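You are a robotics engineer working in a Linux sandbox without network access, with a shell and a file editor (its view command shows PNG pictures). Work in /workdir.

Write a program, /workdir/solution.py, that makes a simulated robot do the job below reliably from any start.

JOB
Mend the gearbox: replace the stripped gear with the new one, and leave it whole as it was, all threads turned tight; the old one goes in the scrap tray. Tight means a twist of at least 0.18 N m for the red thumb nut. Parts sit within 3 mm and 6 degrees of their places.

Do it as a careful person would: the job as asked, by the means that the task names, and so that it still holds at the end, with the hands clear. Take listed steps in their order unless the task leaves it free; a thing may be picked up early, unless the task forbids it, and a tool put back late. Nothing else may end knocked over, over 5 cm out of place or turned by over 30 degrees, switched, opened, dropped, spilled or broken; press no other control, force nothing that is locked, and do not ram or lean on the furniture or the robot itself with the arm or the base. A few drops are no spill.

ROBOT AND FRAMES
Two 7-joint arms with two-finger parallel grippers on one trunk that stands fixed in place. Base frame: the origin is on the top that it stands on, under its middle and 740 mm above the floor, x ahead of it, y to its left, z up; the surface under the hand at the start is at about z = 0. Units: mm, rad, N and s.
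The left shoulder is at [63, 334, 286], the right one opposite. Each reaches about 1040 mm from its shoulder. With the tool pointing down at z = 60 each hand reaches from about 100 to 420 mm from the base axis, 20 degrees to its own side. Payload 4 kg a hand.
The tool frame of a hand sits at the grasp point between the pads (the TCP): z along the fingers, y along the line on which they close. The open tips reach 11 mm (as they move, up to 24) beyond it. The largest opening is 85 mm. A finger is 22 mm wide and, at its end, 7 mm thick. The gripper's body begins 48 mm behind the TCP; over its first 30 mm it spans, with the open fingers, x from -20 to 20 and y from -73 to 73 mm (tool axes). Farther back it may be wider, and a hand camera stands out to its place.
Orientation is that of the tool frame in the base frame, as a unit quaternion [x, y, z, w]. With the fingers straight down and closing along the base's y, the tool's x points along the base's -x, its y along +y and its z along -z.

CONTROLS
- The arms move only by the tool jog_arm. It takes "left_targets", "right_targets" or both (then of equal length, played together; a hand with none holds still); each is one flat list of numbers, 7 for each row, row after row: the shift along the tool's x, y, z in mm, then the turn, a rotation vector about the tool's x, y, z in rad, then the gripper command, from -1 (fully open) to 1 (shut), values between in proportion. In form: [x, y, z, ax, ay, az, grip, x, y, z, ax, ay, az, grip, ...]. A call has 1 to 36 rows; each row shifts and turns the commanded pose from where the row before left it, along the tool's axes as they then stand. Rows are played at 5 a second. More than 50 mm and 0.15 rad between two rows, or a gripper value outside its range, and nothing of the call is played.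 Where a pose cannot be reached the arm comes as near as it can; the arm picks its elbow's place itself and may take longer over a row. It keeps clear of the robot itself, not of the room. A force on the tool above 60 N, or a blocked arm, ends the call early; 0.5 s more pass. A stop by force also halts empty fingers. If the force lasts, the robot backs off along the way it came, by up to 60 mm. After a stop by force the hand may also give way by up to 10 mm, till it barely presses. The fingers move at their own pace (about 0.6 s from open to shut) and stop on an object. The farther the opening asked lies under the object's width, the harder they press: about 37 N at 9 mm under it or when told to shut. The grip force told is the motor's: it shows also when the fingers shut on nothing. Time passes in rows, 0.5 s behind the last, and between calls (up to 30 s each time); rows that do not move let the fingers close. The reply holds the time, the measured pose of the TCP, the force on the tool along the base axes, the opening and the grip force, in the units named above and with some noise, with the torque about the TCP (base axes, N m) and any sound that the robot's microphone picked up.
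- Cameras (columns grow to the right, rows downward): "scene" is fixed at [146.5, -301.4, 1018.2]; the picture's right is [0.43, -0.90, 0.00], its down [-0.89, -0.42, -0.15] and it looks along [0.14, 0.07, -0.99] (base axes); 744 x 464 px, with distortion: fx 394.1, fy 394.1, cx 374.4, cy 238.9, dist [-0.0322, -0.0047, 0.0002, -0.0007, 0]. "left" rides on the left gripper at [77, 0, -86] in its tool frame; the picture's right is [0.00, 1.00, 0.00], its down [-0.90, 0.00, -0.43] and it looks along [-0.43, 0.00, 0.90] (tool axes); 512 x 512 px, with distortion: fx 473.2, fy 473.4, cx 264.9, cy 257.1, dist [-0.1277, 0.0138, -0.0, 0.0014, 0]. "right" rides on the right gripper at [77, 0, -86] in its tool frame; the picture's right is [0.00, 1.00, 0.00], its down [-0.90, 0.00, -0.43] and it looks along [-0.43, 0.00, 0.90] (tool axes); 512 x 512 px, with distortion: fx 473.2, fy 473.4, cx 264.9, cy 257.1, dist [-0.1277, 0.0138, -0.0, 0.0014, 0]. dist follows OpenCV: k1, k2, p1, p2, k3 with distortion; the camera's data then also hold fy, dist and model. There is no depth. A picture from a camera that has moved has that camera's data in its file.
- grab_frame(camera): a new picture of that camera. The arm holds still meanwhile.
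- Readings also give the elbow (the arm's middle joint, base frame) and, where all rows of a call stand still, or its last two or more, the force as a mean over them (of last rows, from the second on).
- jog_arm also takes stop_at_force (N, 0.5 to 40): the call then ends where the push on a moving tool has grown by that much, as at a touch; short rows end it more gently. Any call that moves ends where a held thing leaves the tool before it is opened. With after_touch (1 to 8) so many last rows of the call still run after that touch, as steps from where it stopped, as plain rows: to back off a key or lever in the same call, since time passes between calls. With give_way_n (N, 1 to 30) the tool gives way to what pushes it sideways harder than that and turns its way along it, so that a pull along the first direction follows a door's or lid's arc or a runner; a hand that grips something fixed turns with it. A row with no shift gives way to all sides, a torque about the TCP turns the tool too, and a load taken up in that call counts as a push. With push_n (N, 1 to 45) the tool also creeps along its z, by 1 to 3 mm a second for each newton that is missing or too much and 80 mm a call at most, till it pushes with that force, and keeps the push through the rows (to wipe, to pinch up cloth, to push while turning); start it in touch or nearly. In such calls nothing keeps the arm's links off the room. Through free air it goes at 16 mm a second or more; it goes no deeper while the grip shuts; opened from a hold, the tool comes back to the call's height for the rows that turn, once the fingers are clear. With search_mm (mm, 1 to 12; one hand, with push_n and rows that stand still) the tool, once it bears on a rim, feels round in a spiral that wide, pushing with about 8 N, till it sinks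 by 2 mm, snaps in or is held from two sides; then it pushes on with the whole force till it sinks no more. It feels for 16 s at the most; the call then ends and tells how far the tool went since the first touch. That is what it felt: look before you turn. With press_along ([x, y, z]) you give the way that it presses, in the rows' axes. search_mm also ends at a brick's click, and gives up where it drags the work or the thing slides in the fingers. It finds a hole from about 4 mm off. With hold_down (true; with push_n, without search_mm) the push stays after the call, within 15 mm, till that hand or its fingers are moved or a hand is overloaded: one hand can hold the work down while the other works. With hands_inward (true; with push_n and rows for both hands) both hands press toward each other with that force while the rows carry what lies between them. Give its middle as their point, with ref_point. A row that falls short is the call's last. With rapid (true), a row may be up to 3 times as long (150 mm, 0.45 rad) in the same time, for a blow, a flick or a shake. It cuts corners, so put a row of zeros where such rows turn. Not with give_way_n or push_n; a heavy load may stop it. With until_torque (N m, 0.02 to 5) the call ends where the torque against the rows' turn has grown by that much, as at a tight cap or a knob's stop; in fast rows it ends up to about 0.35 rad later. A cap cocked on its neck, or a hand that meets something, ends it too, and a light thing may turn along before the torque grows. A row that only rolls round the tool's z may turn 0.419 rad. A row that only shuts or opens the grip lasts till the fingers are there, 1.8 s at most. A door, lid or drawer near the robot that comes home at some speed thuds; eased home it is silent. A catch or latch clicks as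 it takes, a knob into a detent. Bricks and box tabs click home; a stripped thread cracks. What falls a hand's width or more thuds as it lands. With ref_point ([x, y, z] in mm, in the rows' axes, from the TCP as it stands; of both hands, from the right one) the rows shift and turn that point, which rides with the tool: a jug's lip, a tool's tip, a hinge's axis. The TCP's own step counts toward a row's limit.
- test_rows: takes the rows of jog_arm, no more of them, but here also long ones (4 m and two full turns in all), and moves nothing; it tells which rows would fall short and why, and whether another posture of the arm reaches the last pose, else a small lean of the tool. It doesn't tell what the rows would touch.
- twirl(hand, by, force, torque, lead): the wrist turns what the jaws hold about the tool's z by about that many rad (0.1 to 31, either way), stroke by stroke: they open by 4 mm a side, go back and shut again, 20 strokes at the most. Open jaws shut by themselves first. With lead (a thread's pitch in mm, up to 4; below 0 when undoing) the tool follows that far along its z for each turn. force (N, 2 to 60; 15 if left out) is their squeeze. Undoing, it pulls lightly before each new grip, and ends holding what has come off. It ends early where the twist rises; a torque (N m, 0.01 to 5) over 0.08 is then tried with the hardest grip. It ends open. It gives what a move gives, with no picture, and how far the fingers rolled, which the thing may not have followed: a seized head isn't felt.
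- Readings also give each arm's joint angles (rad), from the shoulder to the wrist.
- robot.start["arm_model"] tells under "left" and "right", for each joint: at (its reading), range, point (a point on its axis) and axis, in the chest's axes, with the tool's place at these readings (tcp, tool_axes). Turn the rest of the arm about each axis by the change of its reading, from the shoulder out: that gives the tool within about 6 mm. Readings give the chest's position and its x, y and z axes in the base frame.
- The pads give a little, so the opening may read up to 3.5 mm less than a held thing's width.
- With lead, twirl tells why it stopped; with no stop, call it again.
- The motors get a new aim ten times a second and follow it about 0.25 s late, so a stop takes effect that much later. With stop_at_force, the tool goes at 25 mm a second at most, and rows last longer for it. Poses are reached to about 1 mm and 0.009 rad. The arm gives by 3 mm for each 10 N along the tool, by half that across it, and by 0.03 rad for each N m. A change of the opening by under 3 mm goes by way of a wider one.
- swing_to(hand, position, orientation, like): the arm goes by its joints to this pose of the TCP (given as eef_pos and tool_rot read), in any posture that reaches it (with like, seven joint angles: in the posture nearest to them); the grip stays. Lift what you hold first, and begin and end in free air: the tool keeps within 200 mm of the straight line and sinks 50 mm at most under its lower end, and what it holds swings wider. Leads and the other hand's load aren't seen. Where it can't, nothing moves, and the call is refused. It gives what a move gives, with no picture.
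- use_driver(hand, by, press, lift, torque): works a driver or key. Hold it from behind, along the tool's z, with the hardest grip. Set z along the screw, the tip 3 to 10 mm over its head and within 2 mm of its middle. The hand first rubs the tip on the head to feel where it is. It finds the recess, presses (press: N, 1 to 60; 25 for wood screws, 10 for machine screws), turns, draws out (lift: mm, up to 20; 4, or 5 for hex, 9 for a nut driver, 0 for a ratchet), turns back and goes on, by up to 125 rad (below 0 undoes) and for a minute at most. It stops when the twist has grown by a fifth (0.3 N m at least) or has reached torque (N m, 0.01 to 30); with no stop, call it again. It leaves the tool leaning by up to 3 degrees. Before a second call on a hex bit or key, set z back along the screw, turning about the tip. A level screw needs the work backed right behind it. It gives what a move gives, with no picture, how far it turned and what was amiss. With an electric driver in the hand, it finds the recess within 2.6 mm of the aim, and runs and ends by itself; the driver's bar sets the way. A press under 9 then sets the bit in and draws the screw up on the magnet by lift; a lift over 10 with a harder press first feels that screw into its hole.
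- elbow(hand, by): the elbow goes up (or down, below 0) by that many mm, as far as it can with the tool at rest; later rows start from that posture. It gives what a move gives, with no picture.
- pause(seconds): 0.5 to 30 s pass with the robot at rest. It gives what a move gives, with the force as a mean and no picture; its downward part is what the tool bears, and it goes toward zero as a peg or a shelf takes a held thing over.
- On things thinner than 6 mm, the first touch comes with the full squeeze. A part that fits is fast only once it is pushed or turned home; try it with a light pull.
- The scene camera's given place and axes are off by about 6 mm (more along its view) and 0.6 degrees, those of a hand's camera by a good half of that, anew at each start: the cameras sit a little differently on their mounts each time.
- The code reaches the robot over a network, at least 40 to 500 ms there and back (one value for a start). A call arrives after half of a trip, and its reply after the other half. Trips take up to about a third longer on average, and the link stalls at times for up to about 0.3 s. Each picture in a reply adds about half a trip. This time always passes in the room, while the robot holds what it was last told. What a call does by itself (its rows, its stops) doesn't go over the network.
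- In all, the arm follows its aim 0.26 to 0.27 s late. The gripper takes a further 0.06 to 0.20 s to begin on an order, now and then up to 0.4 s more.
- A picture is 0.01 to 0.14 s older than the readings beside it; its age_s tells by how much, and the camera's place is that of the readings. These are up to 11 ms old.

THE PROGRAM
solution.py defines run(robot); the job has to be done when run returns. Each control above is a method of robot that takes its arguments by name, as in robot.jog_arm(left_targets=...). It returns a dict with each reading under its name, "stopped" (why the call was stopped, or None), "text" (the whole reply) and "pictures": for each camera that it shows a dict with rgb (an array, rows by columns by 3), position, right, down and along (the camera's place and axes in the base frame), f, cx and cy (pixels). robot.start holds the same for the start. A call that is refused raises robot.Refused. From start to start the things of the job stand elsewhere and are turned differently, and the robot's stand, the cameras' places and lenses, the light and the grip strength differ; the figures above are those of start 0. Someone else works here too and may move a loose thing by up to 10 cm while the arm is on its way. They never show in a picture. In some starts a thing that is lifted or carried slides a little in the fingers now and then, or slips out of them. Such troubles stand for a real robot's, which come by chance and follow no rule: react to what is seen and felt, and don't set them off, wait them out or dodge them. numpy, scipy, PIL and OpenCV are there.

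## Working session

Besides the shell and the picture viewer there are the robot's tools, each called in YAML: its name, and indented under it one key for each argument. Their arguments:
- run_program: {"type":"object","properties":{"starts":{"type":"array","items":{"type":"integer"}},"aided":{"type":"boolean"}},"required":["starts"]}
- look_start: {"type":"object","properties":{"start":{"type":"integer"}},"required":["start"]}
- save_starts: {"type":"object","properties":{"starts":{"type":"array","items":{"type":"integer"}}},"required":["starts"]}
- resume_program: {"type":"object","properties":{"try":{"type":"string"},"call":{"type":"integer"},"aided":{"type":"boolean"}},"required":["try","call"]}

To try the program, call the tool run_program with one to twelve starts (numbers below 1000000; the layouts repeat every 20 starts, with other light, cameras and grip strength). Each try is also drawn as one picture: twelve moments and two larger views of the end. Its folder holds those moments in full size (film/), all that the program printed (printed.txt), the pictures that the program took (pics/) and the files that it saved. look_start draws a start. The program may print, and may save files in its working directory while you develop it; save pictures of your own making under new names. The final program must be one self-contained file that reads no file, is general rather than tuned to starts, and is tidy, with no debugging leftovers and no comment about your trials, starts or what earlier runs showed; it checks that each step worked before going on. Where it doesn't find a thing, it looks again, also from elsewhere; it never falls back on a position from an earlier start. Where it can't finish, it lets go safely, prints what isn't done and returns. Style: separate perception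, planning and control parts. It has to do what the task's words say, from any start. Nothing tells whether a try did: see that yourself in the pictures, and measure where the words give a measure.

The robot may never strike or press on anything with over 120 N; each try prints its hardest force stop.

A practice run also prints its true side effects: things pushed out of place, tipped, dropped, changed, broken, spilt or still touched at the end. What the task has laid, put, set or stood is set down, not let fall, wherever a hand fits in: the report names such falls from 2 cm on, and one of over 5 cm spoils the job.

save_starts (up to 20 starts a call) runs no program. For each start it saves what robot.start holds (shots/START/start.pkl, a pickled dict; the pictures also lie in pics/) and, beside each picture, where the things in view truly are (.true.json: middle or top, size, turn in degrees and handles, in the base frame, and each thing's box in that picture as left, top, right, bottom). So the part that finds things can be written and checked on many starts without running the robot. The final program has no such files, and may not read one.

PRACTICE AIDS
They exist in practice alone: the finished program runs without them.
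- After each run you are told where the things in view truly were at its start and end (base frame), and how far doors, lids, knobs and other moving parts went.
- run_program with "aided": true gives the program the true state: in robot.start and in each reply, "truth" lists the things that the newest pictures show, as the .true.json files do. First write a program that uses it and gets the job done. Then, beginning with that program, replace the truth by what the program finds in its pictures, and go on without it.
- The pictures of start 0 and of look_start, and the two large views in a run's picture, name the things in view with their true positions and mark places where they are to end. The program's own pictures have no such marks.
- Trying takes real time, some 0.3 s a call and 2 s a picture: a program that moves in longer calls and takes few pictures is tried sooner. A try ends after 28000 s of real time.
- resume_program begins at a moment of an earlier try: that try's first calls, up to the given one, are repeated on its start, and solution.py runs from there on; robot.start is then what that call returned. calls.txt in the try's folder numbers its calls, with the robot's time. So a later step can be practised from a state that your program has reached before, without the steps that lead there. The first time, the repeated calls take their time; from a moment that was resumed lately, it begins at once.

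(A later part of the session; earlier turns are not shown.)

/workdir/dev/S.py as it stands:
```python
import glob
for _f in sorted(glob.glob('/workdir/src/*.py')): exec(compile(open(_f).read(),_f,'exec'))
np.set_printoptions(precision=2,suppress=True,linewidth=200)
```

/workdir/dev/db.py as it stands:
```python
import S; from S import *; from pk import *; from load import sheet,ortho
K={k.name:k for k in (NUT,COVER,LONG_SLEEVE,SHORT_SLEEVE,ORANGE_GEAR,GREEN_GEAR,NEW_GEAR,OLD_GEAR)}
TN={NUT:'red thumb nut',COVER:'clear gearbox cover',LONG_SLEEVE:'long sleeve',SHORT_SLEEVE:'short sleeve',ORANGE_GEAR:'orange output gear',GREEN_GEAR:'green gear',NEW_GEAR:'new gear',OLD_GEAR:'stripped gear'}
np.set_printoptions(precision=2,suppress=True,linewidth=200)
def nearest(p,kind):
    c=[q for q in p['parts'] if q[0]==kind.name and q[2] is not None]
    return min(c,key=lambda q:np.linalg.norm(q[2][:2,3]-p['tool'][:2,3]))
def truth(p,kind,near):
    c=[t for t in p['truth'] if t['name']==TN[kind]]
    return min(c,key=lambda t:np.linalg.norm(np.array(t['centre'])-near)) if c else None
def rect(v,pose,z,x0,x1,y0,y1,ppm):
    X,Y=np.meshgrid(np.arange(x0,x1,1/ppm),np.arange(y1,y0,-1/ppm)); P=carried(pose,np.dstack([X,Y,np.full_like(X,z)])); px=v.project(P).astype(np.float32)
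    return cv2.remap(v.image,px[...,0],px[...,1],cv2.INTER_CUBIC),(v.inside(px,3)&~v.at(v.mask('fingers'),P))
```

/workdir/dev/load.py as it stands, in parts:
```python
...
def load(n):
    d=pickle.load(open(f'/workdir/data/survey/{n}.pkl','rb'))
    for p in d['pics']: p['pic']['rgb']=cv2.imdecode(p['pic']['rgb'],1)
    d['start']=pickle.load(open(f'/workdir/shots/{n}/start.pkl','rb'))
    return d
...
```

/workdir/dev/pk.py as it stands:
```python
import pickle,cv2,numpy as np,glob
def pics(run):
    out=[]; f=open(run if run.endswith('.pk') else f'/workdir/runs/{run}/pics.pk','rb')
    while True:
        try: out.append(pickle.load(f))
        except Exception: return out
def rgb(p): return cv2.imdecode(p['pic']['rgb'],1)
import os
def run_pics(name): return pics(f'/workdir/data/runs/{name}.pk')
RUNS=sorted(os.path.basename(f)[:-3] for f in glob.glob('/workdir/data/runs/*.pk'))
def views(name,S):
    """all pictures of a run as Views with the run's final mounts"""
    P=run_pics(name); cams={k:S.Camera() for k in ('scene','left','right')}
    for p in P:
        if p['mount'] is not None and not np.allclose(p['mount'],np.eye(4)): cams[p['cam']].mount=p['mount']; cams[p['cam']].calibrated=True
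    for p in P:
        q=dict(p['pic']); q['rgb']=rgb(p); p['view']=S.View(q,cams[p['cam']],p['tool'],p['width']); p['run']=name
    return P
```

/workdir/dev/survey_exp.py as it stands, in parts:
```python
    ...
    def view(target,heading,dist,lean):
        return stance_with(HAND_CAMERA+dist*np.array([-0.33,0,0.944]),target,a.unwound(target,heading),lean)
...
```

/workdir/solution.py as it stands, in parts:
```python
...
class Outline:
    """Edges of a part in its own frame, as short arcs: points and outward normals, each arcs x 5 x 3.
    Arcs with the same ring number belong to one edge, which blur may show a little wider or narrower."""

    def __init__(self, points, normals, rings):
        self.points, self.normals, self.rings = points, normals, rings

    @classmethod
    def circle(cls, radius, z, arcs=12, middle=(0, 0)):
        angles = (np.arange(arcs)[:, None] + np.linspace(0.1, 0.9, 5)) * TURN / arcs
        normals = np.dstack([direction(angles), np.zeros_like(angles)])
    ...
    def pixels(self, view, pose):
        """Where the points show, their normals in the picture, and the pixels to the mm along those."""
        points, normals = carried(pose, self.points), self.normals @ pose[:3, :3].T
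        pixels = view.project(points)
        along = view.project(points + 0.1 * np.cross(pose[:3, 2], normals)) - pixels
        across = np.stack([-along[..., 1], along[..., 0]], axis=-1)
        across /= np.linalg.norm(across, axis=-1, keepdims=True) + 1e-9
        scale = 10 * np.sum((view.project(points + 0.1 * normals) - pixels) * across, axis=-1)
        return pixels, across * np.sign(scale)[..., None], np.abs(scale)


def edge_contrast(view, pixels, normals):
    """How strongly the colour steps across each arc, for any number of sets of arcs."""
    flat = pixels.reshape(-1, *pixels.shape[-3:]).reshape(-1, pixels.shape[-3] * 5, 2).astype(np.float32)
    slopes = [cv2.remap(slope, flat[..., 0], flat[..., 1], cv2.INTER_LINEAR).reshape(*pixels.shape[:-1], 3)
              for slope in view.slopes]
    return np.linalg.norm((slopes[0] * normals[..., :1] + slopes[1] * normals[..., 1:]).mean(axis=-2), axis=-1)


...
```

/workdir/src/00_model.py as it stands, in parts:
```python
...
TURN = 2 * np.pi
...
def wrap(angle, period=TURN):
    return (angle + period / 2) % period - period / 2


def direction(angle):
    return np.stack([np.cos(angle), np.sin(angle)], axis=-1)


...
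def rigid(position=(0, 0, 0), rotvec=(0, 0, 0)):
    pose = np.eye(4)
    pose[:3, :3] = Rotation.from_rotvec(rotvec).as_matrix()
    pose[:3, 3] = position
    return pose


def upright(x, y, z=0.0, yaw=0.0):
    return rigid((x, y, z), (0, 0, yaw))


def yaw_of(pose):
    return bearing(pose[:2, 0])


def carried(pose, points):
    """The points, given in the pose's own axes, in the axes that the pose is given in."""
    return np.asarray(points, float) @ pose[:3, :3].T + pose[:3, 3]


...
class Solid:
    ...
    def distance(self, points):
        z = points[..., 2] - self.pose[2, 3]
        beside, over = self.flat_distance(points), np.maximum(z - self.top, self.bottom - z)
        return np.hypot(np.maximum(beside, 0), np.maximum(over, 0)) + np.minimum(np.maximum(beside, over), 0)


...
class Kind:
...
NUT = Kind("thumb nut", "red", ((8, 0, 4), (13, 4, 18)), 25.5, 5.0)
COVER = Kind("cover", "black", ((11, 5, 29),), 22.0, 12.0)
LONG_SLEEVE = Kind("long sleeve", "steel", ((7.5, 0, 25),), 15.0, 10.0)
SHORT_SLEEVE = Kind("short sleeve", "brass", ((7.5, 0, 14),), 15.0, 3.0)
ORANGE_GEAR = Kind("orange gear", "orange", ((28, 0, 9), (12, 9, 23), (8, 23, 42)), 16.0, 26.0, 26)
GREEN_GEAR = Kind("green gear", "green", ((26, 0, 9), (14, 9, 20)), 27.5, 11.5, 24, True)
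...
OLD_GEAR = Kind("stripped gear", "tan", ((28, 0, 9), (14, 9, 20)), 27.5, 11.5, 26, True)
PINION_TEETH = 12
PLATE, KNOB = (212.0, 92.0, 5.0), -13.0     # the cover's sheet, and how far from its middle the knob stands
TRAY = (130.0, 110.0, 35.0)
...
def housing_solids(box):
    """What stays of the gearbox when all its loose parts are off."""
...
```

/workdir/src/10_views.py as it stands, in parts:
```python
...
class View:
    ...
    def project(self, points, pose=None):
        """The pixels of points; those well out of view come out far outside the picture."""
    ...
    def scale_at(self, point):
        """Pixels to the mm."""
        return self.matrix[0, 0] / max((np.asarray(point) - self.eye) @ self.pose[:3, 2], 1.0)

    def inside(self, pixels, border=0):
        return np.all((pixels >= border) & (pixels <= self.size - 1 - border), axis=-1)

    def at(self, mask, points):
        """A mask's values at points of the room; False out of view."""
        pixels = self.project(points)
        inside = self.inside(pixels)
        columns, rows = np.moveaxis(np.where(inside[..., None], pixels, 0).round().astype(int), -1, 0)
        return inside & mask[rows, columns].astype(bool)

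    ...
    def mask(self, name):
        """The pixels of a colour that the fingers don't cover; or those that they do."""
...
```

View /workdir/dev/a.png

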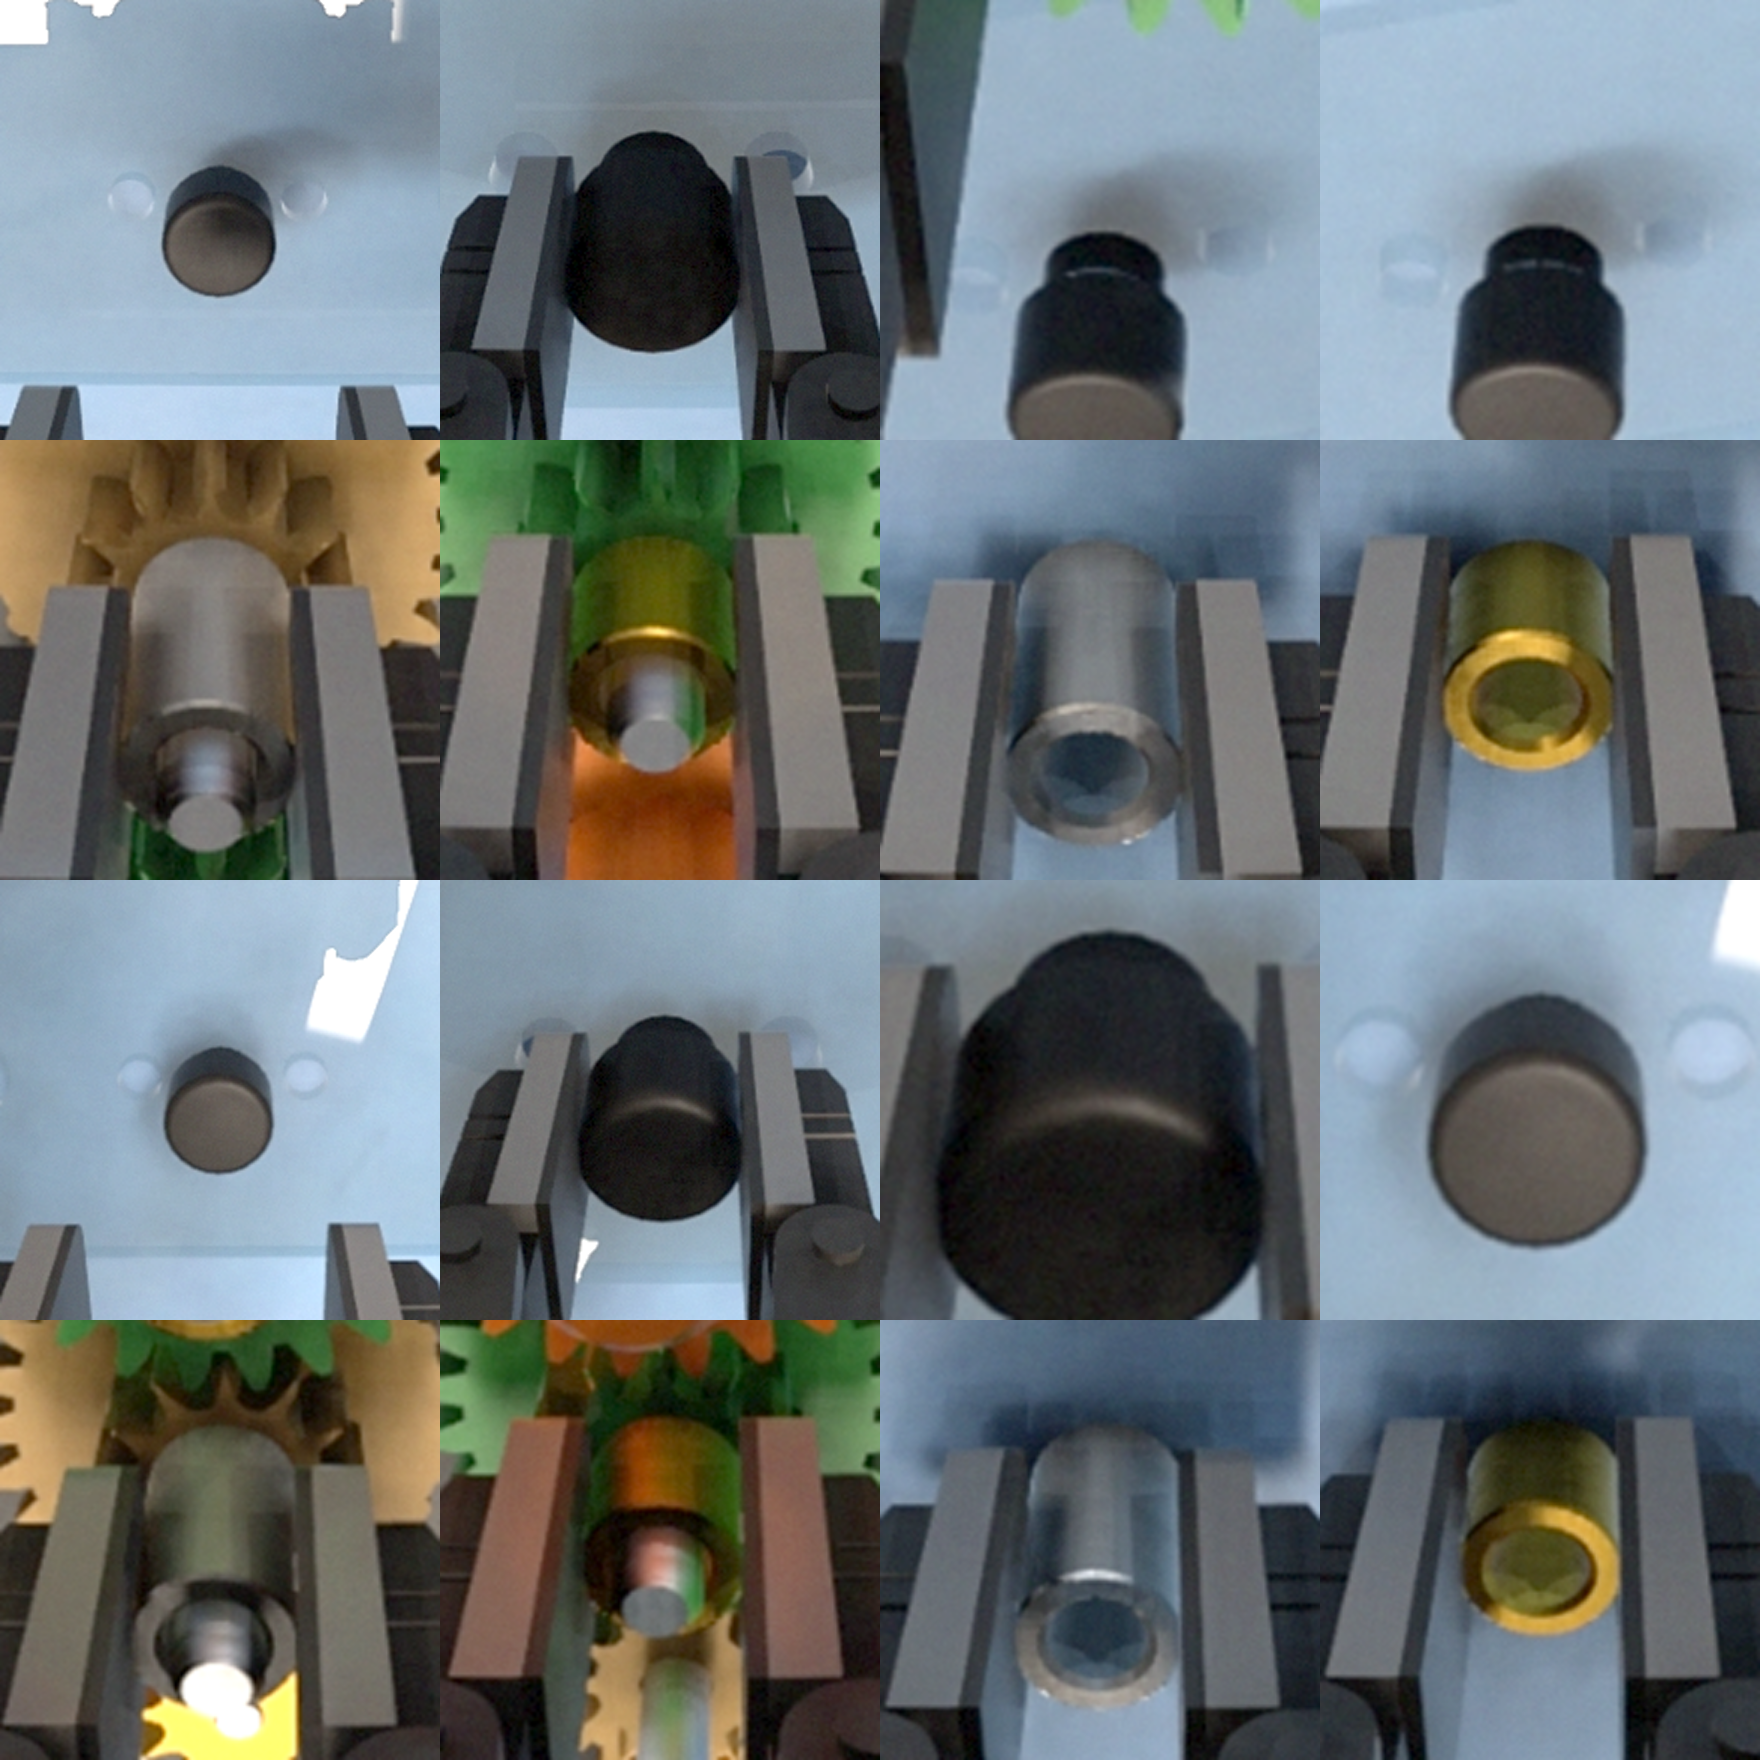

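```bash
cd /workdir; cp -r src data/src_v1; python3 - <<'E'
import re
s=open('src/00_model.py').read()
s=s.replace('COVER = Kind("cover", "black", ((11, 5, 29),), 22.0, 12.0)','COVER = Kind("cover", "black", ((8, 0, 11), (11, 11, 29)), 22.0, 12.0)')
s=s.replace('((28, 0, 9), (12, 9, 23), (8, 23, 42))','((28, 0, 9), (12, 9, 21), (8, 21, 42))')
s=s.replace('(212.0, 92.0, 5.0), -13.0 ','(212.0, 92.0, 5.0), -12.3 ')
open('src/00_model.py','w').write(s)
E
cat > src/11_fit.py <<'E'


class Outline:
    """Edges of a part in its own frame, as short arcs: points and outward normals, each arcs x 5 x 3.
    Arcs with the same ring number belong to one edge, which blur may show a little wider or narrower."""

    ALONG = np.linspace(0.1, 0.9, 5)

    def __init__(self, points, normals, rings):
        self.points, self.normals, self.rings = points, normals, rings

    @classmethod
    def circle(cls, radius, z, arcs=12, middle=(0, 0)):
        angles = (np.arange(arcs)[:, None] + cls.ALONG) * TURN / arcs
        normals = np.dstack([direction(angles), np.zeros_like(angles)])
        return cls(radius * normals + [*middle, z], normals, np.zeros(arcs, int))

    @classmethod
    def lines(cls, starts, ends, z):
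        """Straight arcs between points given as complex numbers; the part lies on their left."""
        points = starts[:, None] + (ends - starts)[:, None] * cls.ALONG
        normals = (-1j * (ends - starts) / np.abs(ends - starts))[:, None] + 0 * points
        return cls(np.dstack([points.real, points.imag, np.full(points.shape, z)]),
                   np.dstack([normals.real, normals.imag, np.zeros(points.shape)]), np.zeros(len(starts), int))

    @classmethod
    def flanks(cls, teeth, phase, root, tip, z):
        """The flanks of teeth; root and tip are radius + 1j * half the tooth's width there."""
        turns = np.exp(1j * TURN * (np.arange(teeth) + phase) / teeth)
        return cls.lines(np.outer([np.conj(root), tip], turns).ravel(), np.outer([np.conj(tip), root], turns).ravel(), z)

    def __add__(self, other):
        return Outline(np.vstack([self.points, other.points]), np.vstack([self.normals, other.normals]),
                       np.append(self.rings, other.rings + self.rings.max(initial=-1) + 1))

    def __getitem__(self, chosen):
        return Outline(self.points[chosen], self.normals[chosen], self.rings[chosen])

    def __len__(self):
        return len(self.rings)

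    def shown(self, view, pose, solids=()):
        """The arcs that are in the picture and not behind the fingers or the solids."""
        points = carried(pose, self.points)
        seen = (view.inside(view.project(points), 4) & ~view.at(view.mask("fingers"), points)).all(axis=1)
        rays = view.eye - points[:, 2]
        rays = points[:, 2] + np.geomspace(2, 70, 16)[:, None, None] * rays / np.linalg.norm(rays, axis=1, keepdims=True)
        for solid in solids:
            seen &= solid.distance(rays).min(axis=0) > 0
        return self[seen]

    def pixels(self, view, pose):
        """Where the points show, their normals in the picture, and the pixels to the mm along those."""
        points, normals = carried(pose, self.points), self.normals @ pose[:3, :3].T
        pixels = view.project(points)
        along = view.project(points + 0.1 * np.cross(pose[:3, 2], normals)) - pixels
        across = np.stack([-along[..., 1], along[..., 0]], axis=-1)
        across /= np.linalg.norm(across, axis=-1, keepdims=True) + 1e-9
        scale = 10 * np.sum((view.project(points + 0.1 * normals) - pixels) * across, axis=-1)
        return pixels, across * np.sign(scale)[..., None], np.abs(scale)


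def outlines_of(kind):
    """The edges that tell where a part stands, and those that only tell how it is turned."""
    circle, (radius, _, top) = Outline.circle, kind.tiers[-1]
    if kind is NUT:
        return circle(3.2, top) + circle(4.75, top), None
    if kind is COVER:
        corners = np.array([-1 - 1j, 1 - 1j, 1 + 1j, -1 + 1j, -1 - 1j])
        corners = corners.real * PLATE[0] / 2 - KNOB + 1j * corners.imag * PLATE[1] / 2
        sides = [np.linspace(start, end, int(abs(end - start) / 12))[1:-1] for start, end in zip(corners, corners[1:])]
        sheet = [Outline.lines(side[:-1], side[1:], PLATE[2]) for side in sides]
        return circle(10.9, top - 1.2, 16) + circle(10.9, 12, 16) + circle(8, 0), sum(sheet[1:], sheet[0])
    if not kind.teeth:
        return circle(7.4, top) + circle(5.1, top) + circle(7.4, 0), None
    wheel = Outline.flanks(kind.teeth, 0.5, kind.radius - 4 + 1.9j, kind.radius - 0.4 + 0.7j, kind.tiers[0][2])
    if not kind.pinion:
        return wheel + circle(6.2, top), None
    return wheel + circle(4.3, top), Outline.flanks(PINION_TEETH, 0, 9.8 + 1.25j, 12.5 + 0.3j, top)


def edge_contrast(view, pixels, normals):
    """How strongly the colour steps across each arc, for any number of sets of arcs."""
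    flat = pixels.reshape(-1, pixels.shape[-3] * 5, 2).astype(np.float32)
    slopes = [cv2.remap(slope, flat[..., 0], flat[..., 1], cv2.INTER_LINEAR).reshape(*pixels.shape[:-1], 3)
              for slope in view.slopes]
    return np.linalg.norm((slopes[0] * normals[..., :1] + slopes[1] * normals[..., 1:]).mean(axis=-2), axis=-1)


def search_outline(view, outline, pose, reach, turns=(0,), strong=0.15):
    """The pose, shifted by up to reach and turned by one of the turns, at which the outline lies best on edges."""
    step = max(0.5, 1 / view.scale_at(pose[:3, 3]))
    span = step * np.arange(-(reach // step), reach // step + 1)
    shifts = np.stack(np.meshgrid(span, span), axis=-1).reshape(-1, 2)
    shifts = shifts[np.linalg.norm(shifts, axis=1) <= reach] @ pose[:3, :2].T
    best, most = pose, -1
    for turn in turns:
        turned = pose @ upright(0, 0, 0, turn)
        points, normals = carried(turned, outline.points), outline.pixels(view, turned)[1]
        for some in np.array_split(shifts, len(shifts) // 1000 + 1):
            scores = np.tanh(edge_contrast(view, view.project(points + some[:, None, None]), normals) / strong).sum(axis=1)
            if scores.max() > most:
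                best, most = rigid(some[np.argmax(scores)]) @ turned, scores.max()
    return best


def fit_outline(view, outline, pose, faint=0.02):
    """Shifts and turns the pose a little, so that the outline lies on the view's edges.
    Gives that pose and, for each arc, whether it then does."""
    spreads, widenings = np.array([2, 2, 0.05]), np.full(outline.rings.max() + 1, 0.2)
    values = np.zeros(3 + len(widenings))

    def pose_at(values):
        return pose @ upright(values[0], values[1], 0, values[2])

    for window in (3.0, 2.0, 1.5):
        pixels, normals, scale = outline.pixels(view, pose_at(values))
        scale = scale.mean(axis=1)
        offsets = np.linspace(-window, window, 25)[:, None] + values[3:][outline.rings] * scale
        contrast = edge_contrast(view, pixels + offsets[..., None, None] * normals, normals)
        peaks = (contrast[1:-1] > contrast[:-2]) & (contrast[1:-1] >= contrast[2:]) & (contrast[1:-1] > faint)
        appeal = peaks * contrast[1:-1] * np.hanning(31)[4:-4, None]
        seen, found = offsets[np.argmax(appeal, axis=0) + 1, np.arange(len(outline))], peaks.any(axis=0)

        def errors(values):
            moved = view.project(carried(pose_at(values), outline.points)) - pixels
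            misses = np.sum(moved * normals, axis=-1).mean(axis=1) + values[3:][outline.rings] * scale - seen
            return np.concatenate([misses * found, 0.3 * values[:3] / spreads, 0.8 * values[3:] / widenings])

        fit = least_squares(errors, values, loss="cauchy", f_scale=0.6, max_nfev=15, x_scale=[*spreads, *widenings])
        values = fit.x
    return pose_at(values), found & (np.abs(fit.fun[:len(outline)]) < 0.8)


def measure(view, kind, pose, reach, swing=0.15, solids=()):
    """The pose of a standing part that is within reach of the given pose; a cover may be turned by up to swing.
    Gives that pose, the share of its edges that the view bears out, and the same for the cover's sheet."""
    body, detail = outlines_of(kind)
    solids = [*solids, *kind.solids(pose)[:len(kind.tiers)]]
    shown = body.shown(view, pose, solids)
    if len(shown) < 6:
        return pose, 0.0, 0.0
    pose = search_outline(view, shown, pose, reach, np.arange(-4, 5) * TURN / 9 / kind.teeth if kind.teeth else (0,))
    solids[-len(kind.tiers):] = kind.solids(pose)[:len(kind.tiers)]
    shown = body.shown(view, pose, solids)
    if len(shown) < 6:
        return pose, 0.0, 0.0
    pose, on_edge = fit_outline(view, shown, pose)
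    if kind.pinion:
        half = kind.teeth // np.gcd(kind.teeth, PINION_TEETH)
        pose = search_outline(view, detail, pose, 0, (np.arange(half) - half // 2) * TURN / kind.teeth)
    if kind is not COVER:
        return pose, on_edge.mean(), 1.0
    turned = search_outline(view, detail, pose, 0, np.arange(-swing, swing, 0.004), strong=0.04)
    sheet = detail.shown(view, turned, solids)
    if len(sheet) < 6:
        return pose, on_edge.mean(), 0.0
    turned, on_sheet = fit_outline(view, sheet, turned, faint=0.006)
    return pose @ upright(0, 0, 0, yaw_of(turned) - yaw_of(pose)), on_edge.mean(), on_sheet.mean()
E
cd dev; cat > e1.py <<'E'
from db import *
import sys,time,pickle
rng=np.random.default_rng(0); rows=[]
for run in RUNS[int(sys.argv[1])::2]:
    P=views(run,S)
    for p in P:
        tag=p['tag']; v=p['view']
        if p['cam']=='scene' or not tag.startswith('/bring') or not v.camera.calibrated or 'recover' in tag: continue
        kind=K[tag.split('/')[1].split(':')[1]]
        if p['load']: pose=p['tool']@p['held']; sit='chk' if 'check' in tag else 'hold'
        else: pose=nearest(p,kind)[2]; sit='hover' if 'grasp' in tag.split('/')[-1] else 'after'
        t=truth(p,kind,pose[:3,3])
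        if t is None or t['tilt']>4: continue
        T=upright(*(np.array(t['centre'])-[0,0,kind.height/2]),np.radians(t['yaw']))@upright({COVER:KNOB}.get(kind,0),{OLD_GEAR:-2}.get(kind,0))
        if np.linalg.norm(T[:3,3]-pose[:3,3])>6: continue
        seat=np.linalg.norm(pose[:2,3]-p['box'][:2,3])<100 and kind is not OLD_GEAR or np.linalg.norm(pose[:2,3]-p['box'][:2,3])<40
        if kind is NUT and sit=='hold' and seat and 'close_on' not in tag: continue
        start=pose@upright(*rng.uniform(-1.5,1.5,2),0,rng.uniform(-.1,.1)); t0=time.time()
        M,a,b=measure(v,kind,start,4,solids=housing_solids(p['box']) if not p['load'] or sit=='hold' else ())
        R=p['tool'][:3,:3]; per={GREEN_GEAR:TURN/12,ORANGE_GEAR:TURN/26}.get(kind,np.pi)
        rows.append(dict(run=run,n=p['n'],kind=kind.name,sit=sit+('S' if seat else 'T'),dp=(M[:3,3]-pose[:3,3])@R,dt=(M[:3,3]-T[:3,3])@R,dy=np.degrees(wrap(yaw_of(M)-yaw_of(T),per)),a=a,b=b,time=time.time()-t0,M=M,tool=p['tool']))
pickle.dump(rows,open(f'/tmp/e1_{sys.argv[1]}.pk','wb'))
E
cat > e1s.py <<'E'
import pickle,numpy as np
np.set_printoptions(precision=2,suppress=True,linewidth=200)
rows=sum((pickle.load(open(f'/tmp/e1_{i}.pk','rb')) for i in (0,1)),[])
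for k in sorted({r['kind'] for r in rows}):
  for s in ('hoverS','holdS','chkT','afterT','hoverT','holdT','chkS','afterS'):
    R=[r for r in rows if r['kind']==k and r['sit']==s]
    if not R: continue
    dp=np.array([r['dp'][:2] for r in R]); dy=np.array([r['dy'] for r in R]); a=np.array([r['a'] for r in R]); b=np.array([r['b'] for r in R])
    print('%-13s %-6s %2d'%(k,s,len(R)),'dp med',np.median(dp,0),'max',np.abs(dp).max(0),'yaw %.1f %.1f'%(np.median(dy),np.abs(dy).max()) if 'gear' in k or k=='cover' else '','share %.2f %.2f'%(a.min(),np.median(a)),'b %.2f %.2f'%(b.min(),np.median(b)) if k=='cover' else '')
print(np.mean([r['time'] for r in rows]))
E
export OMP_NUM_THREADS=1; (python3 e1.py 0 & python3 e1.py 1; wait); python3 e1s.py
```

```text
Traceback (most recent call last):
  File "/workdir/dev/e1.py", line 11, in <module>
    else: pose=nearest(p,kind)[2]; sit='hover' if 'grasp' in tag.split('/')[-1] else 'after'
               ~~~~~~~^^^^^^^^
  File "/workdir/dev/db.py", line 7, in nearest
    return min(c,key=lambda q:np.linalg.norm(q[2][:2,3]-p['tool'][:2,3]))
ValueError: min() iterable argument is empty
Traceback (most recent call last):
  File "/workdir/dev/e1.py", line 11, in <module>
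    else: pose=nearest(p,kind)[2]; sit='hover' if 'grasp' in tag.split('/')[-1] else 'after'
               ~~~~~~~^^^^^^^^
  File "/workdir/dev/db.py", line 7, in nearest
    return min(c,key=lambda q:np.linalg.norm(q[2][:2,3]-p['tool'][:2,3]))
ValueError: min() iterable argument is empty
Traceback (most recent call last):
  File "/workdir/dev/e1s.py", line 3, in <module>
    rows=sum((pickle.load(open(f'/tmp/e1_{i}.pk','rb')) for i in (0,1)),[])
  File "/workdir/dev/e1s.py", line 3, in <genexpr>
    rows=sum((pickle.load(open(f'/tmp/e1_{i}.pk','rb')) for i in (0,1)),[])
                          ~~~~^^^^^^^^^^^^^^^^^^^^^^^^
FileNotFoundError: [Errno 2] No such file or directory: '/tmp/e1_0.pk'
```

```bash
cd /workdir/dev; python3 - <<'E'
s=open('e1.py').read()
s=s.replace("        if p['load']: pose=","        if not any(q[0]==kind.name and q[2] is not None for q in p['parts']): continue\n        if p['load']: pose=")
open('e1.py','w').write(s)
E
export OMP_NUM_THREADS=1; (python3 e1.py 0 & python3 e1.py 1; wait); python3 e1s.py
```

```text
cover         hoverS 13 dp med [0.21 0.8 ] max [0.69 1.23] yaw 0.0 0.7 share 0.64 0.74 b 0.67 0.80
cover         holdS  13 dp med [0.25 0.25] max [0.92 1.7 ] yaw -0.0 5.8 share 0.27 0.38 b 0.36 1.00
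cover         chkT   13 dp med [-0.46 -0.52] max [1.43 0.81] yaw -0.0 2.2 share 0.23 0.35 b 0.40 0.92
cover         afterT 13 dp med [-0.35 -0.13] max [1.45 2.33] yaw 0.1 0.4 share 0.65 0.81 b 0.88 0.96
cover         hoverT  6 dp med [ 0.11 -0.1 ] max [0.71 1.96] yaw 0.1 0.4 share 0.85 0.89 b 0.85 0.94
cover         holdT   6 dp med [-0.47 -0.25] max [0.71 1.56] yaw 0.1 1.9 share 0.29 0.35 b 0.40 0.92
cover         chkS    6 dp med [-0.23  0.66] max [1.74 1.24] yaw 0.2 3.0 share 0.29 0.50 b 0.50 0.87
cover         afterS  4 dp med [ 0.17 -0.12] max [0.98 1.84] yaw 0.1 0.9 share 0.75 0.78 b 0.59 0.79
green gear    hoverS 11 dp med [ 0.32 -0.03] max [0.5  0.38] yaw -0.1 0.5 share 0.94 0.98 
green gear    holdS  11 dp med [ 0.56 -0.35] max [0.73 3.69] yaw -0.1 8.9 share 0.43 0.84 
green gear    chkT   10 dp med [ 0.43 -0.25] max [1.56 1.61] yaw 0.0 0.5 share 0.51 0.66 
green gear    afterT 10 dp med [ 0.37 -0.1 ] max [2.1  1.36] yaw 0.0 0.5 share 0.88 0.92 
green gear    hoverT  8 dp med [-0.   -0.37] max [2.14 1.36] yaw -0.0 0.5 share 0.87 0.91 
green gear    holdT   8 dp med [ 0.16 -0.21] max [1.29 1.35] yaw -0.0 0.6 share 0.62 0.74 
green gear    chkS    8 dp med [ 0.12 -0.23] max [1.47 2.13] yaw -0.2 13.1 share 0.44 0.78 
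green gear    afterS  7 dp med [ 0.19 -0.18] max [0.45 0.95] yaw -0.2 0.5 share 0.91 0.98 
long sleeve   hoverS 13 dp med [-0.13  0.05] max [0.51 0.28]  share 0.83 0.96 
long sleeve   holdS  13 dp med [-0.53 -0.19] max [0.98 1.61]  share 0.75 0.87 
long sleeve   chkT   13 dp med [-0.24 -0.38] max [1.33 1.14]  share 0.62 0.83 
long sleeve   afterT 13 dp med [-0.05 -0.45] max [2.24 1.9 ]  share 0.87 0.97 
long sleeve   hoverT  8 dp med [ 0.01 -0.23] max [0.47 1.7 ]  share 0.83 0.98 
long sleeve   holdT   7 dp med [-0.52 -0.09] max [1.23 0.84]  share 0.70 0.86 
long sleeve   chkS    7 dp med [-0.64  0.08] max [1.35 1.22]  share 0.75 0.91 
long sleeve   afterS  6 dp med [-0.29 -0.17] max [0.7  1.09]  share 0.76 0.83 
new gear      hoverT  9 dp med [ 0.25 -0.15] max [0.9  0.56] yaw 0.0 0.5 share 0.88 0.92 
new gear      holdT   8 dp med [ 0.2  -0.06] max [1.17 1.27] yaw 0.1 28.0 share 0.74 0.82 
new gear      chkS    8 dp med [ 0.35 -0.21] max [1.   1.37] yaw -0.2 27.4 share 0.71 0.79 
new gear      afterS  8 dp med [-0.08 -0.13] max [0.84 1.27] yaw 0.2 0.3 share 0.93 0.98 
orange gear   hoverS 12 dp med [0.36 0.01] max [0.66 0.29] yaw -0.1 0.6 share 0.86 0.92 
orange gear   holdS  12 dp med [ 0.49 -0.23] max [0.79 1.13] yaw -0.2 1.1 share 0.80 0.85 
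orange gear   chkT   11 dp med [ 0.56 -0.  ] max [2.84 1.49] yaw -0.0 1.0 share 0.74 0.79 
orange gear   afterT 11 dp med [ 0.41 -0.28] max [1.26 1.32] yaw 0.1 0.4 share 0.91 0.94 
orange gear   hoverT  8 dp med [ 0.18 -0.23] max [1.13 1.08] yaw 0.0 0.4 share 0.89 0.94 
orange gear   holdT   7 dp med [ 0.53 -0.22] max [1.23 1.48] yaw 0.2 0.5 share 0.81 0.85 
orange gear   chkS    7 dp med [ 0.33 -0.19] max [1.64 1.38] yaw -0.3 0.6 share 0.72 0.82 
orange gear   afterS  7 dp med [ 0.32 -0.19] max [0.57 0.92] yaw -0.1 0.6 share 0.90 0.94 
short sleeve  hoverS 13 dp med [-0.18  0.06] max [0.67 0.35]  share 0.88 1.00 
short sleeve  holdS  13 dp med [-0.37 -0.17] max [1.01 1.89]  share 0.70 0.88 
short sleeve  chkT   12 dp med [-0.68 -0.54] max [1.91 1.12]  share 0.68 0.91 
short sleeve  afterT 12 dp med [-0.29 -0.21] max [2.49 1.42]  share 0.80 0.95 
short sleeve  hoverT  6 dp med [-0.63  0.02] max [1.59 1.22]  share 0.93 0.98 
short sleeve  holdT   6 dp med [-0.88 -0.21] max [1.76 0.93]  share 0.81 0.91 
short sleeve  chkS    6 dp med [-0.64 -0.14] max [0.86 1.09]  share 0.82 0.90 
short sleeve  afterS  6 dp med [-0.39 -0.04] max [0.9  0.88]  share 0.92 0.96 
stripped gear hoverS 11 dp med [ 0.35 -0.08] max [0.71 0.56] yaw -0.1 28.0 share 0.73 0.78 
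stripped gear holdS  11 dp med [ 0.62 -0.05] max [1.06 1.66] yaw -0.2 28.0 share 0.68 0.84 
stripped gear chkT   10 dp med [ 0.58 -0.5 ] max [1.87 1.19] yaw 0.1 28.2 share 0.60 0.67 
stripped gear afterT 10 dp med [ 0.14 -0.51] max [1.44 1.17] yaw -0.1 0.4 share 0.72 0.77 
thumb nut     holdS  43 dp med [-0.02 -0.19] max [0.32 1.49]  share 0.92 1.00 
thumb nut     chkT   40 dp med [0.01 0.06] max [4.63 2.53]  share 0.46 1.00 
thumb nut     afterT 41 dp med [-0.11 -0.11] max [3.6  2.49]  share 0.83 1.00 
thumb nut     hoverT 12 dp med [ 0.9  -0.22] max [2.06 1.95]  share 0.79 1.00 
thumb nut     holdT  12 dp med [-0.03 -0.68] max [1.85 1.16]  share 1.00 1.00 
thumb nut     chkS   12 dp med [0.65 0.78] max [3.06 1.52]  share 1.00 1.00 
thumb nut     afterS 11 dp med [ 0.35 -0.74] max [3.71 1.25]  share 1.00 1.00 
0.08231197062795952
```

```bash
cd /workdir/dev; cat > e1d.py <<'E'
import pickle,numpy as np
np.set_printoptions(precision=1,suppress=True,linewidth=200)
rows=sum((pickle.load(open(f'/tmp/e1_{i}.pk','rb')) for i in (0,1)),[])
out={}
for a,b in zip(rows,rows[1:]):
    if a['sit'][:4]=='hold' and b['sit'][:3]=='chk' and b['n']==a['n']+1:
        A=np.linalg.inv(a['tool'])@a['M']; B=np.linalg.inv(b['tool'])@b['M']; D=np.linalg.inv(A)@B
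        out.setdefault(a['kind'],[]).append((a['run'][2:].replace('_start',':')+'#%d'%a['n'],A[1,3],*(B-A)[:2,3],np.degrees(np.arctan2(D[1,0],D[0,0]))))
for k,v in out.items():
    x=np.array([r[1:] for r in v]); print(k,len(v),'y in hand',np.sort(x[:,0]),'\n   med abs diff',np.round(np.median(np.abs(x[:,1:]),0)*100),[(r[0],np.array(r[2:])) for r in v if np.hypot(*r[2:4])>0.6 or abs(r[4])>.5])
print([(r['run'],r['n'],round(r['dy'],1)) for r in rows if r['kind']=='cover' and abs(r['dy'])>.8])
E
python3 e1d.py | sed 's/array//g'
```

```text
cover 19 y in hand [-1.7 -1.6 -1.2 -0.9 -0.6 -0.4 -0.4 -0.3 -0.3 -0.2  0.3  0.3  0.4  0.6  0.6  0.9  0.9  0.9  1.1] 
   med abs diff [39. 38. 64.] [('3:0#44', ([0.1, 0.7, 0. ])), ('5:1#44', ([ 0.2, -0.4,  0.8])), ('5:1#92', ([ 2.4,  0.3, -3.5])), ('5:11#44', ([-0.4, -1.2,  0.1])), ('5:11#93', ([-0. ,  1.1,  0.1])), ('5:16#44', ([-1.6, -0. ,  0.1])), ('5:3#43', ([ 0.3, -0.3,  0.6])), ('5:6#44', ([-0.6, -0.4, -7.1])), ('5:6#90', ([-0.6, -0.4, -1.6])), ('5:8#41', ([-0.2, -1.2, -0.7])), ('3:17#44', ([-0.6,  1.6, -0. ])), ('5:2#44', ([0.2, 0.2, 1.1])), ('5:5#43', ([-2. , -0.4, -1. ])), ('5:7#44', ([-1.4, -1.7, -0.8])), ('5:9#44', ([ 0.5,  0.5, -0.1])), ('5:9#88', ([-0.5, -0.3,  1.1]))]
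long sleeve 20 y in hand [-1.4 -0.8 -0.8 -0.8 -0.8 -0.7 -0.7 -0.6 -0.5 -0.2 -0.1 -0.1 -0.  -0.   0.1  0.3  0.4  0.6  0.8  1.6] 
   med abs diff [ 43.  31. 383.] [('3:0#48', ([-0.4,  0.5,  2.7])), ('5:1#48', ([-0.4,  0.2,  3.9])), ('5:1#84', ([-0.2, -0.1,  0.9])), ('5:11#48', ([-0.1,  0.2,  9. ])), ('5:11#85', ([-0.2, -0.3, -5.9])), ('5:16#48', ([ 1.9,  0.2, -7.7])), ('5:3#47', ([-0.4, -0.3, -6.9])), ('5:6#48', ([0.4, 0.3, 3. ])), ('5:6#82', ([ 0. , -0. , -6.4])), ('5:8#45', ([ 0.4,  0.4, -1.3])), ('3:17#48', ([ 0.4, -1. ,  2.7])), ('3:17#80', ([ 0.2,  0.5, -4.7])), ('5:10#48', ([1.2, 0.5, 1.8])), ('5:2#48', ([-0.3, -0.2,  4. ])), ('5:2#82', ([-0.9, -0. , -3.8])), ('5:5#47', ([ 1. , -0.3,  2.8])), ('5:7#48', ([ 1.1, -2.1,  4.3])), ('5:7#82', ([1.6, 1.2, 7.5])), ('5:9#80', ([ 0.6, -0.4,  2.2]))]
short sleeve 18 y in hand [-1.5 -1.1 -1.  -0.9 -0.7 -0.6 -0.6 -0.4 -0.4 -0.1 -0.   0.2  0.2  0.3  0.4  0.5  0.7  1.9] 
   med abs diff [ 51.  22. 445.] [('3:0#52', ([-0.4, -0. , -4.6])), ('5:1#52', ([-0.7,  0.2,  9. ])), ('5:1#88', ([ 0.6, -0.1, -2.3])), ('5:11#52', ([-0.6,  0.1, -3.5])), ('5:11#89', ([-0.1, -0. ,  5.8])), ('5:16#52', ([ 1.9,  0.4, -6.2])), ('5:3#51', ([-0.1, -0.4, -5.1])), ('5:6#52', ([0.4, 0.3, 8.1])), ('5:6#86', ([ 0.3,  0.2, -3.5])), ('5:8#49', ([-0.5, -0. , -4.3])), ('3:17#52', ([-1.9,  0.4, -4.6])), ('3:17#84', ([-0.1,  0.9,  7.2])), ('5:10#52', ([0.6, 0.4, 3.6])), ('5:2#52', ([-0.1,  0.2,  2.7])), ('5:2#86', ([ 0.8,  0.1, -1.3])), ('5:7#52', ([ 1.1, -2.7, -0.1])), ('5:9#52', ([-0.3,  0.2, -7.1])), ('5:9#84', ([ 1.2, -0.5,  4.2]))]
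orange gear 18 y in hand [-1.1 -0.9 -0.7 -0.5 -0.5 -0.3 -0.3 -0.3 -0.2 -0.2  0.   0.1  0.3  0.4  0.7  0.7  0.8  1.5] 
   med abs diff [47. 28. 14.] [('5:1#56', ([-0.6, -0.2,  0.2])), ('5:11#56', ([ 1. , -0.3, -0. ])), ('5:11#81', ([-0.5,  0.5,  0.2])), ('5:16#56', ([-0.9, -0.4,  0. ])), ('5:6#56', ([0.6, 0.4, 0.1])), ('3:17#76', ([ 0.2, -0.6, -0.2])), ('5:10#56', ([ 2.5, -0.3,  0. ])), ('5:2#56', ([0.8, 0.4, 0.1])), ('5:2#78', ([-1. , -0.7,  0.1])), ('5:7#56', ([ 0.4,  0.5, -0.1])), ('5:9#56', ([-1.2, -0.1, -0.3]))]
green gear 18 y in hand [-1.4 -1.4 -1.3 -0.9 -0.6 -0.6 -0.6 -0.5 -0.2 -0.2 -0.1  0.2  0.2  0.3  0.5  0.5  1.   3.7] 
   med abs diff [41. 61.  8.] [('5:11#77', ([-0.3, -1. , -0. ])), ('5:16#60', ([ 1. ,  0.1, -0.1])), ('5:16#72', ([-1.3,  0.7, -0.2])), ('5:6#60', ([-0.4, -0.6, -0.1])), ('3:17#60', ([-1.2, -2.1,  0.1])), ('3:17#72', ([0.1, 2.3, 0. ])), ('5:10#60', ([ 0.9, -0.9,  0.1])), ('5:2#60', ([-0.5,  1. ,  0.2])), ('5:2#74', ([-0. , -0.7, -0.6])), ('5:7#60', ([ 0.4, -3.8,  9.1])), ('5:7#72', ([  0.2,   2.3, -12.8])), ('5:9#60', ([-0.9, -0.5,  0.1])), ('5:9#72', ([ 0.7, -0. , -0.1]))]
stripped gear 10 y in hand [-1.6 -0.9 -0.9 -0.6 -0.2 -0.1  0.3  0.5  0.6  1.7] 
   med abs diff [46. 35. 12.] [('5:16#64', ([1.4, 0.6, 0.6])), ('5:6#64', ([-0.1, -0.8, 55.4])), ('5:8#61', ([-1. , -0.3, -0. ])), ('3:17#64', ([-0.7, -1.3, 27.5])), ('5:7#64', ([  1. ,  -1.3, -27.8]))]
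new gear 8 y in hand [-1.3 -0.8 -0.7 -0.4  0.3  0.3  0.4  0.9] 
   med abs diff [55. 16. 13.] [('5:1#72', ([  0.7,   0.2, -27.6])), ('5:11#73', ([ 0. , -0.2, 27.5])), ('5:16#68', ([-2. ,  0.1,  0.1])), ('5:6#68', ([ 0.7, -0.2, -0.1])), ('5:2#70', ([ -0.3,  -0.1, -27.7])), ('5:7#68', ([-0.8,  0.5,  0. ]))]
thumb nut 12 y in hand [-1.2 -1.  -1.  -0.8 -0.8 -0.7 -0.7 -0.4  0.   0.2  0.3  0.4] 
   med abs diff [ 81. 146. 211.] [('5:6#98', ([-0.1,  0.1, -9. ])), ('5:6#102', ([0.1, 0.3, 5.9])), ('3:17#92', ([-2.4,  2.3,  0.9])), ('3:17#96', ([-0.7,  1.2, -0.4])), ('3:17#100', ([-1.8,  1.6, -1.4])), ('5:2#94', ([0.9, 2.1, 1.7])), ('5:2#98', ([0.5, 0.7, 4.3])), ('5:2#102', ([1.1, 1.4, 8.9])), ('5:9#92', ([ 0.5,  1.5, -4.4])), ('5:9#96', ([1.3, 1.9, 1.7])), ('5:9#100', ([ 1.6,  1.5, -2.5]))]
[('015_start1', 44, np.float64(-0.8)), ('015_start3', 43, np.float64(-0.9)), ('015_start6', 44, np.float64(5.8)), ('015_start6', 45, np.float64(-1.3)), ('015_start6', 91, np.float64(-1.2)), ('015_start2', 45, np.float64(0.8)), ('015_start2', 92, np.float64(0.9)), ('015_start5', 43, np.float64(-0.8)), ('015_start5', 44, np.float64(-2.2)), ('015_start7', 44, np.float64(0.8)), ('015_start9', 88, np.float64(1.9)), ('015_start9', 89, np.float64(3.0))]
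```

```bash
cd /workdir/dev; cat > e2.py <<'E'
from db import *
P=views('015_start9',S)
X=np.array([(np.linalg.inv(p['tool'])@p['view'].given) for p in P if p['cam']=='right'])
print(np.median(X,0)); d=X[:,:3,3]-np.median(X[:,:3,3],0); print(d.std(0),np.abs(d).max(0))
for p in P[84:104]: print(p['n'],p['tag'][-30:],(np.linalg.inv(p['tool'])@p['view'].given)[:3,3]-np.median(X[:,:3,3],0),p['pic'].get('age_s'))
print(P[50]['pic'].keys())
E
python3 e2.py; ls ../runs | tail -n 3; ls ../runs/$(ls ../runs | tail -n 1)
```

```text
[[ -0.    -0.9   -0.43  76.9 ]
 [  1.    -0.    -0.    -0.68]
 [  0.    -0.43   0.9  -85.81]
 [  0.     0.     0.     1.  ]]
[0.61 0.62 0.35] [1.56 1.86 1.99]
84 lose_on:short sleeve/note_hold [-1.    0.18 -0.09] 0.069
85 nsert/approach_seat/check_hold [ 0.4 -0.1 -0.2] 0.09
86 /bring:short sleeve/insert [ 1.56  0.47 -0.62] 0.091
87 /bring:cover/grasp:cover [-1.2   0.18  0.41] 0.083
88 cover/close_on:cover/note_hold [-0.83  0.36 -0.44] 0.067
89 nsert/approach_seat/check_hold [-0.4  -0.02 -0.4 ] 0.085
90 /bring:cover/insert [-0.9  -0.04  0.31] 0.09
91 w_on:thumb nut/grasp:thumb nut [ 0.4   0.04 -0.01] 0.067
92 t/close_on:thumb nut/note_hold [-0.01 -0.43  0.14] 0.092
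93 /screw_on:thumb nut/check_hold [ 1.    1.41 -0.58] 0.083
94 g:thumb nut/screw_on:thumb nut [ 0.64 -0.55  0.43] 0.093
95 w_on:thumb nut/grasp:thumb nut [-0.03 -0.24 -0.37] 0.068
96 t/close_on:thumb nut/note_hold [ 0.08 -0.25  0.15] 0.082
97 /screw_on:thumb nut/check_hold [1.15 1.86 0.36] 0.08
98 g:thumb nut/screw_on:thumb nut [ 0.91 -0.27  0.01] 0.077
99 w_on:thumb nut/grasp:thumb nut [-0.34  0.   -0.09] 0.089
100 t/close_on:thumb nut/note_hold [-0.27 -0.26  0.04] 0.093
101 /screw_on:thumb nut/check_hold [0.96 1.79 0.16] 0.078
102 g:thumb nut/screw_on:thumb nut [-0.31 -0.22  1.12] 0.085
dict_keys(['position', 'right', 'down', 'along', 'f', 'cx', 'cy', 'fy', 'dist', 'model', 'age_s', 'rgb'])
017_start17
018_start17
019_start17
calls.txt
film
film.png
log.txt
pics
pics.pk
printed.txt
solution.py
```

```bash
cd /workdir/dev; python3 - <<'E'
s=open('pk.py').read()
s=s.replace("p['run']=name\n    return P","""p['run']=name
    for side in ('left','right'):
        Q=[p for p in P if p['cam']==side]
        if not Q: continue
        X=np.median([np.linalg.inv(p['tool'])@p['view'].given for p in Q],0); X=S.rigid(X[:3,3],S.Rotation.from_matrix(X[:3,:3]).as_rotvec())
        for p in Q: p['tool']=p['view'].tool=p['view'].given@np.linalg.inv(X)
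    return P""")
open('pk.py','w').write(s)
s=open('e1d.py').read()
s=s.replace("or abs(r[4])>.5]","or (abs(r[4])>.5 and k in('cover','green gear'))]")
open('e1d.py','w').write(s)
E
export OMP_NUM_THREADS=1; (python3 e1.py 0 & python3 e1.py 1; wait); python3 e1d.py | sed 's/array//g'
cat > show.py <<'E'
from db import *
def overlay(v,outlines,pose,solids=(),scale=1.7,gain=1.8):
    im=cv2.resize(np.clip(255*(v.image/255*gain)**0.8,0,255).astype(np.uint8),None,fx=scale,fy=scale,interpolation=cv2.INTER_CUBIC)
    for o in outlines:
        if o is None: continue
        o=o.shown(v,pose,solids)
        for q in ((v.project(carried(pose,o.points))+.5)*scale-.5).reshape(-1,2): cv2.circle(im,tuple((q*8).round().astype(int).tolist()),6,(255,255,0),-1,cv2.LINE_AA,3)
    return im
if __name__=='__main__':
    import pickle,sys
    rows=sum((pickle.load(open(f'/tmp/e1_{i}.pk','rb')) for i in (0,1)),[]); ims=[]
    for a in sys.argv[1:]:
        run,n=a.split(':'); r=[r for r in rows if r['run']=='015_start'+run and r['n']==int(n)][0]; v=views(r['run'],S)[int(n)]['view']; k=K[r['kind']]
        ims.append(overlay(v,outlines_of(k),r['M'],k.solids(r['M'])[:len(k.tiers)]))
    sheet(ims,2,1,'a.png')
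E
python3 show.py 6:44 9:89 5:44 7:73
```

```text
cover 19 y in hand [-1.5 -1.  -0.9 -0.8 -0.7 -0.6 -0.5 -0.5 -0.3 -0.2 -0.1  0.   0.1  0.2  0.2  0.3  0.3  0.6  1. ] 
   med abs diff [13. 13.  7.] [('3:0#44', ([-2.9,  0.7,  4.2])), ('5:1#44', ([-3.4,  0.1,  5.7])), ('5:1#92', ([ 1.8, -1.2, -3.6])), ('5:16#44', ([0.1, 1.5, 0.1])), ('5:6#44', ([-0.1, -0.1,  0.8])), ('5:6#90', ([0.2, 0. , 0.9])), ('3:17#88', ([ 0.2, -1.1,  0. ])), ('5:5#43', ([-0.6,  0.3, -2.3]))]
long sleeve 20 y in hand [-1.2 -1.  -0.7 -0.7 -0.5 -0.5 -0.4 -0.3 -0.3 -0.3 -0.2 -0.1  0.1  0.1  0.2  0.3  0.3  0.6  0.8  0.8] 
   med abs diff [  7.   5. 383.] [('3:17#80', ([-0.7,  0.6, -4.7])), ('5:10#48', ([0.8, 0.2, 1.8]))]
short sleeve 18 y in hand [-1.7 -0.7 -0.7 -0.7 -0.7 -0.5 -0.3 -0.3 -0.2 -0.2  0.   0.1  0.1  0.3  0.3  0.3  0.9  0.9] 
   med abs diff [ 15.   3. 444.] []
orange gear 18 y in hand [-1.  -0.9 -0.6 -0.5 -0.5 -0.4 -0.3 -0.2 -0.1 -0.1  0.1  0.2  0.2  0.3  0.4  0.4  0.5  0.9] 
   med abs diff [4. 6. 9.] []
green gear 18 y in hand [-1.1 -0.9 -0.7 -0.7 -0.6 -0.5 -0.5 -0.3 -0.2  0.1  0.2  0.2  0.3  0.3  0.3  0.7  0.7  3.5] 
   med abs diff [12.  5.  7.] [('5:11#77', ([-0.7,  0. ,  0. ])), ('5:7#60', ([ 1.6, -2.7,  7.3])), ('5:7#72', ([-3.7,  0.3, -1.4]))]
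stripped gear 10 y in hand [-1.1 -0.8 -0.7 -0.5 -0.1 -0.1  0.3  0.3  0.3  0.8] 
   med abs diff [ 8.  6. 11.] []
new gear 8 y in hand [-1.2 -0.8 -0.6 -0.3  0.1  0.2  0.4  0.7] 
   med abs diff [   3.    1. 1386.] []
thumb nut 12 y in hand [-0.8 -0.8 -0.7 -0.6 -0.6 -0.5  0.   0.1  0.1  0.2  0.2  0.2] 
   med abs diff [  2.   1. 211.] []
[('013_start0', 45, np.float64(3.9)), ('015_start1', 45, np.float64(5.7)), ('015_start6', 91, np.float64(1.3)), ('015_start2', 92, np.float64(0.9)), ('015_start5', 44, np.float64(-2.5))]
```

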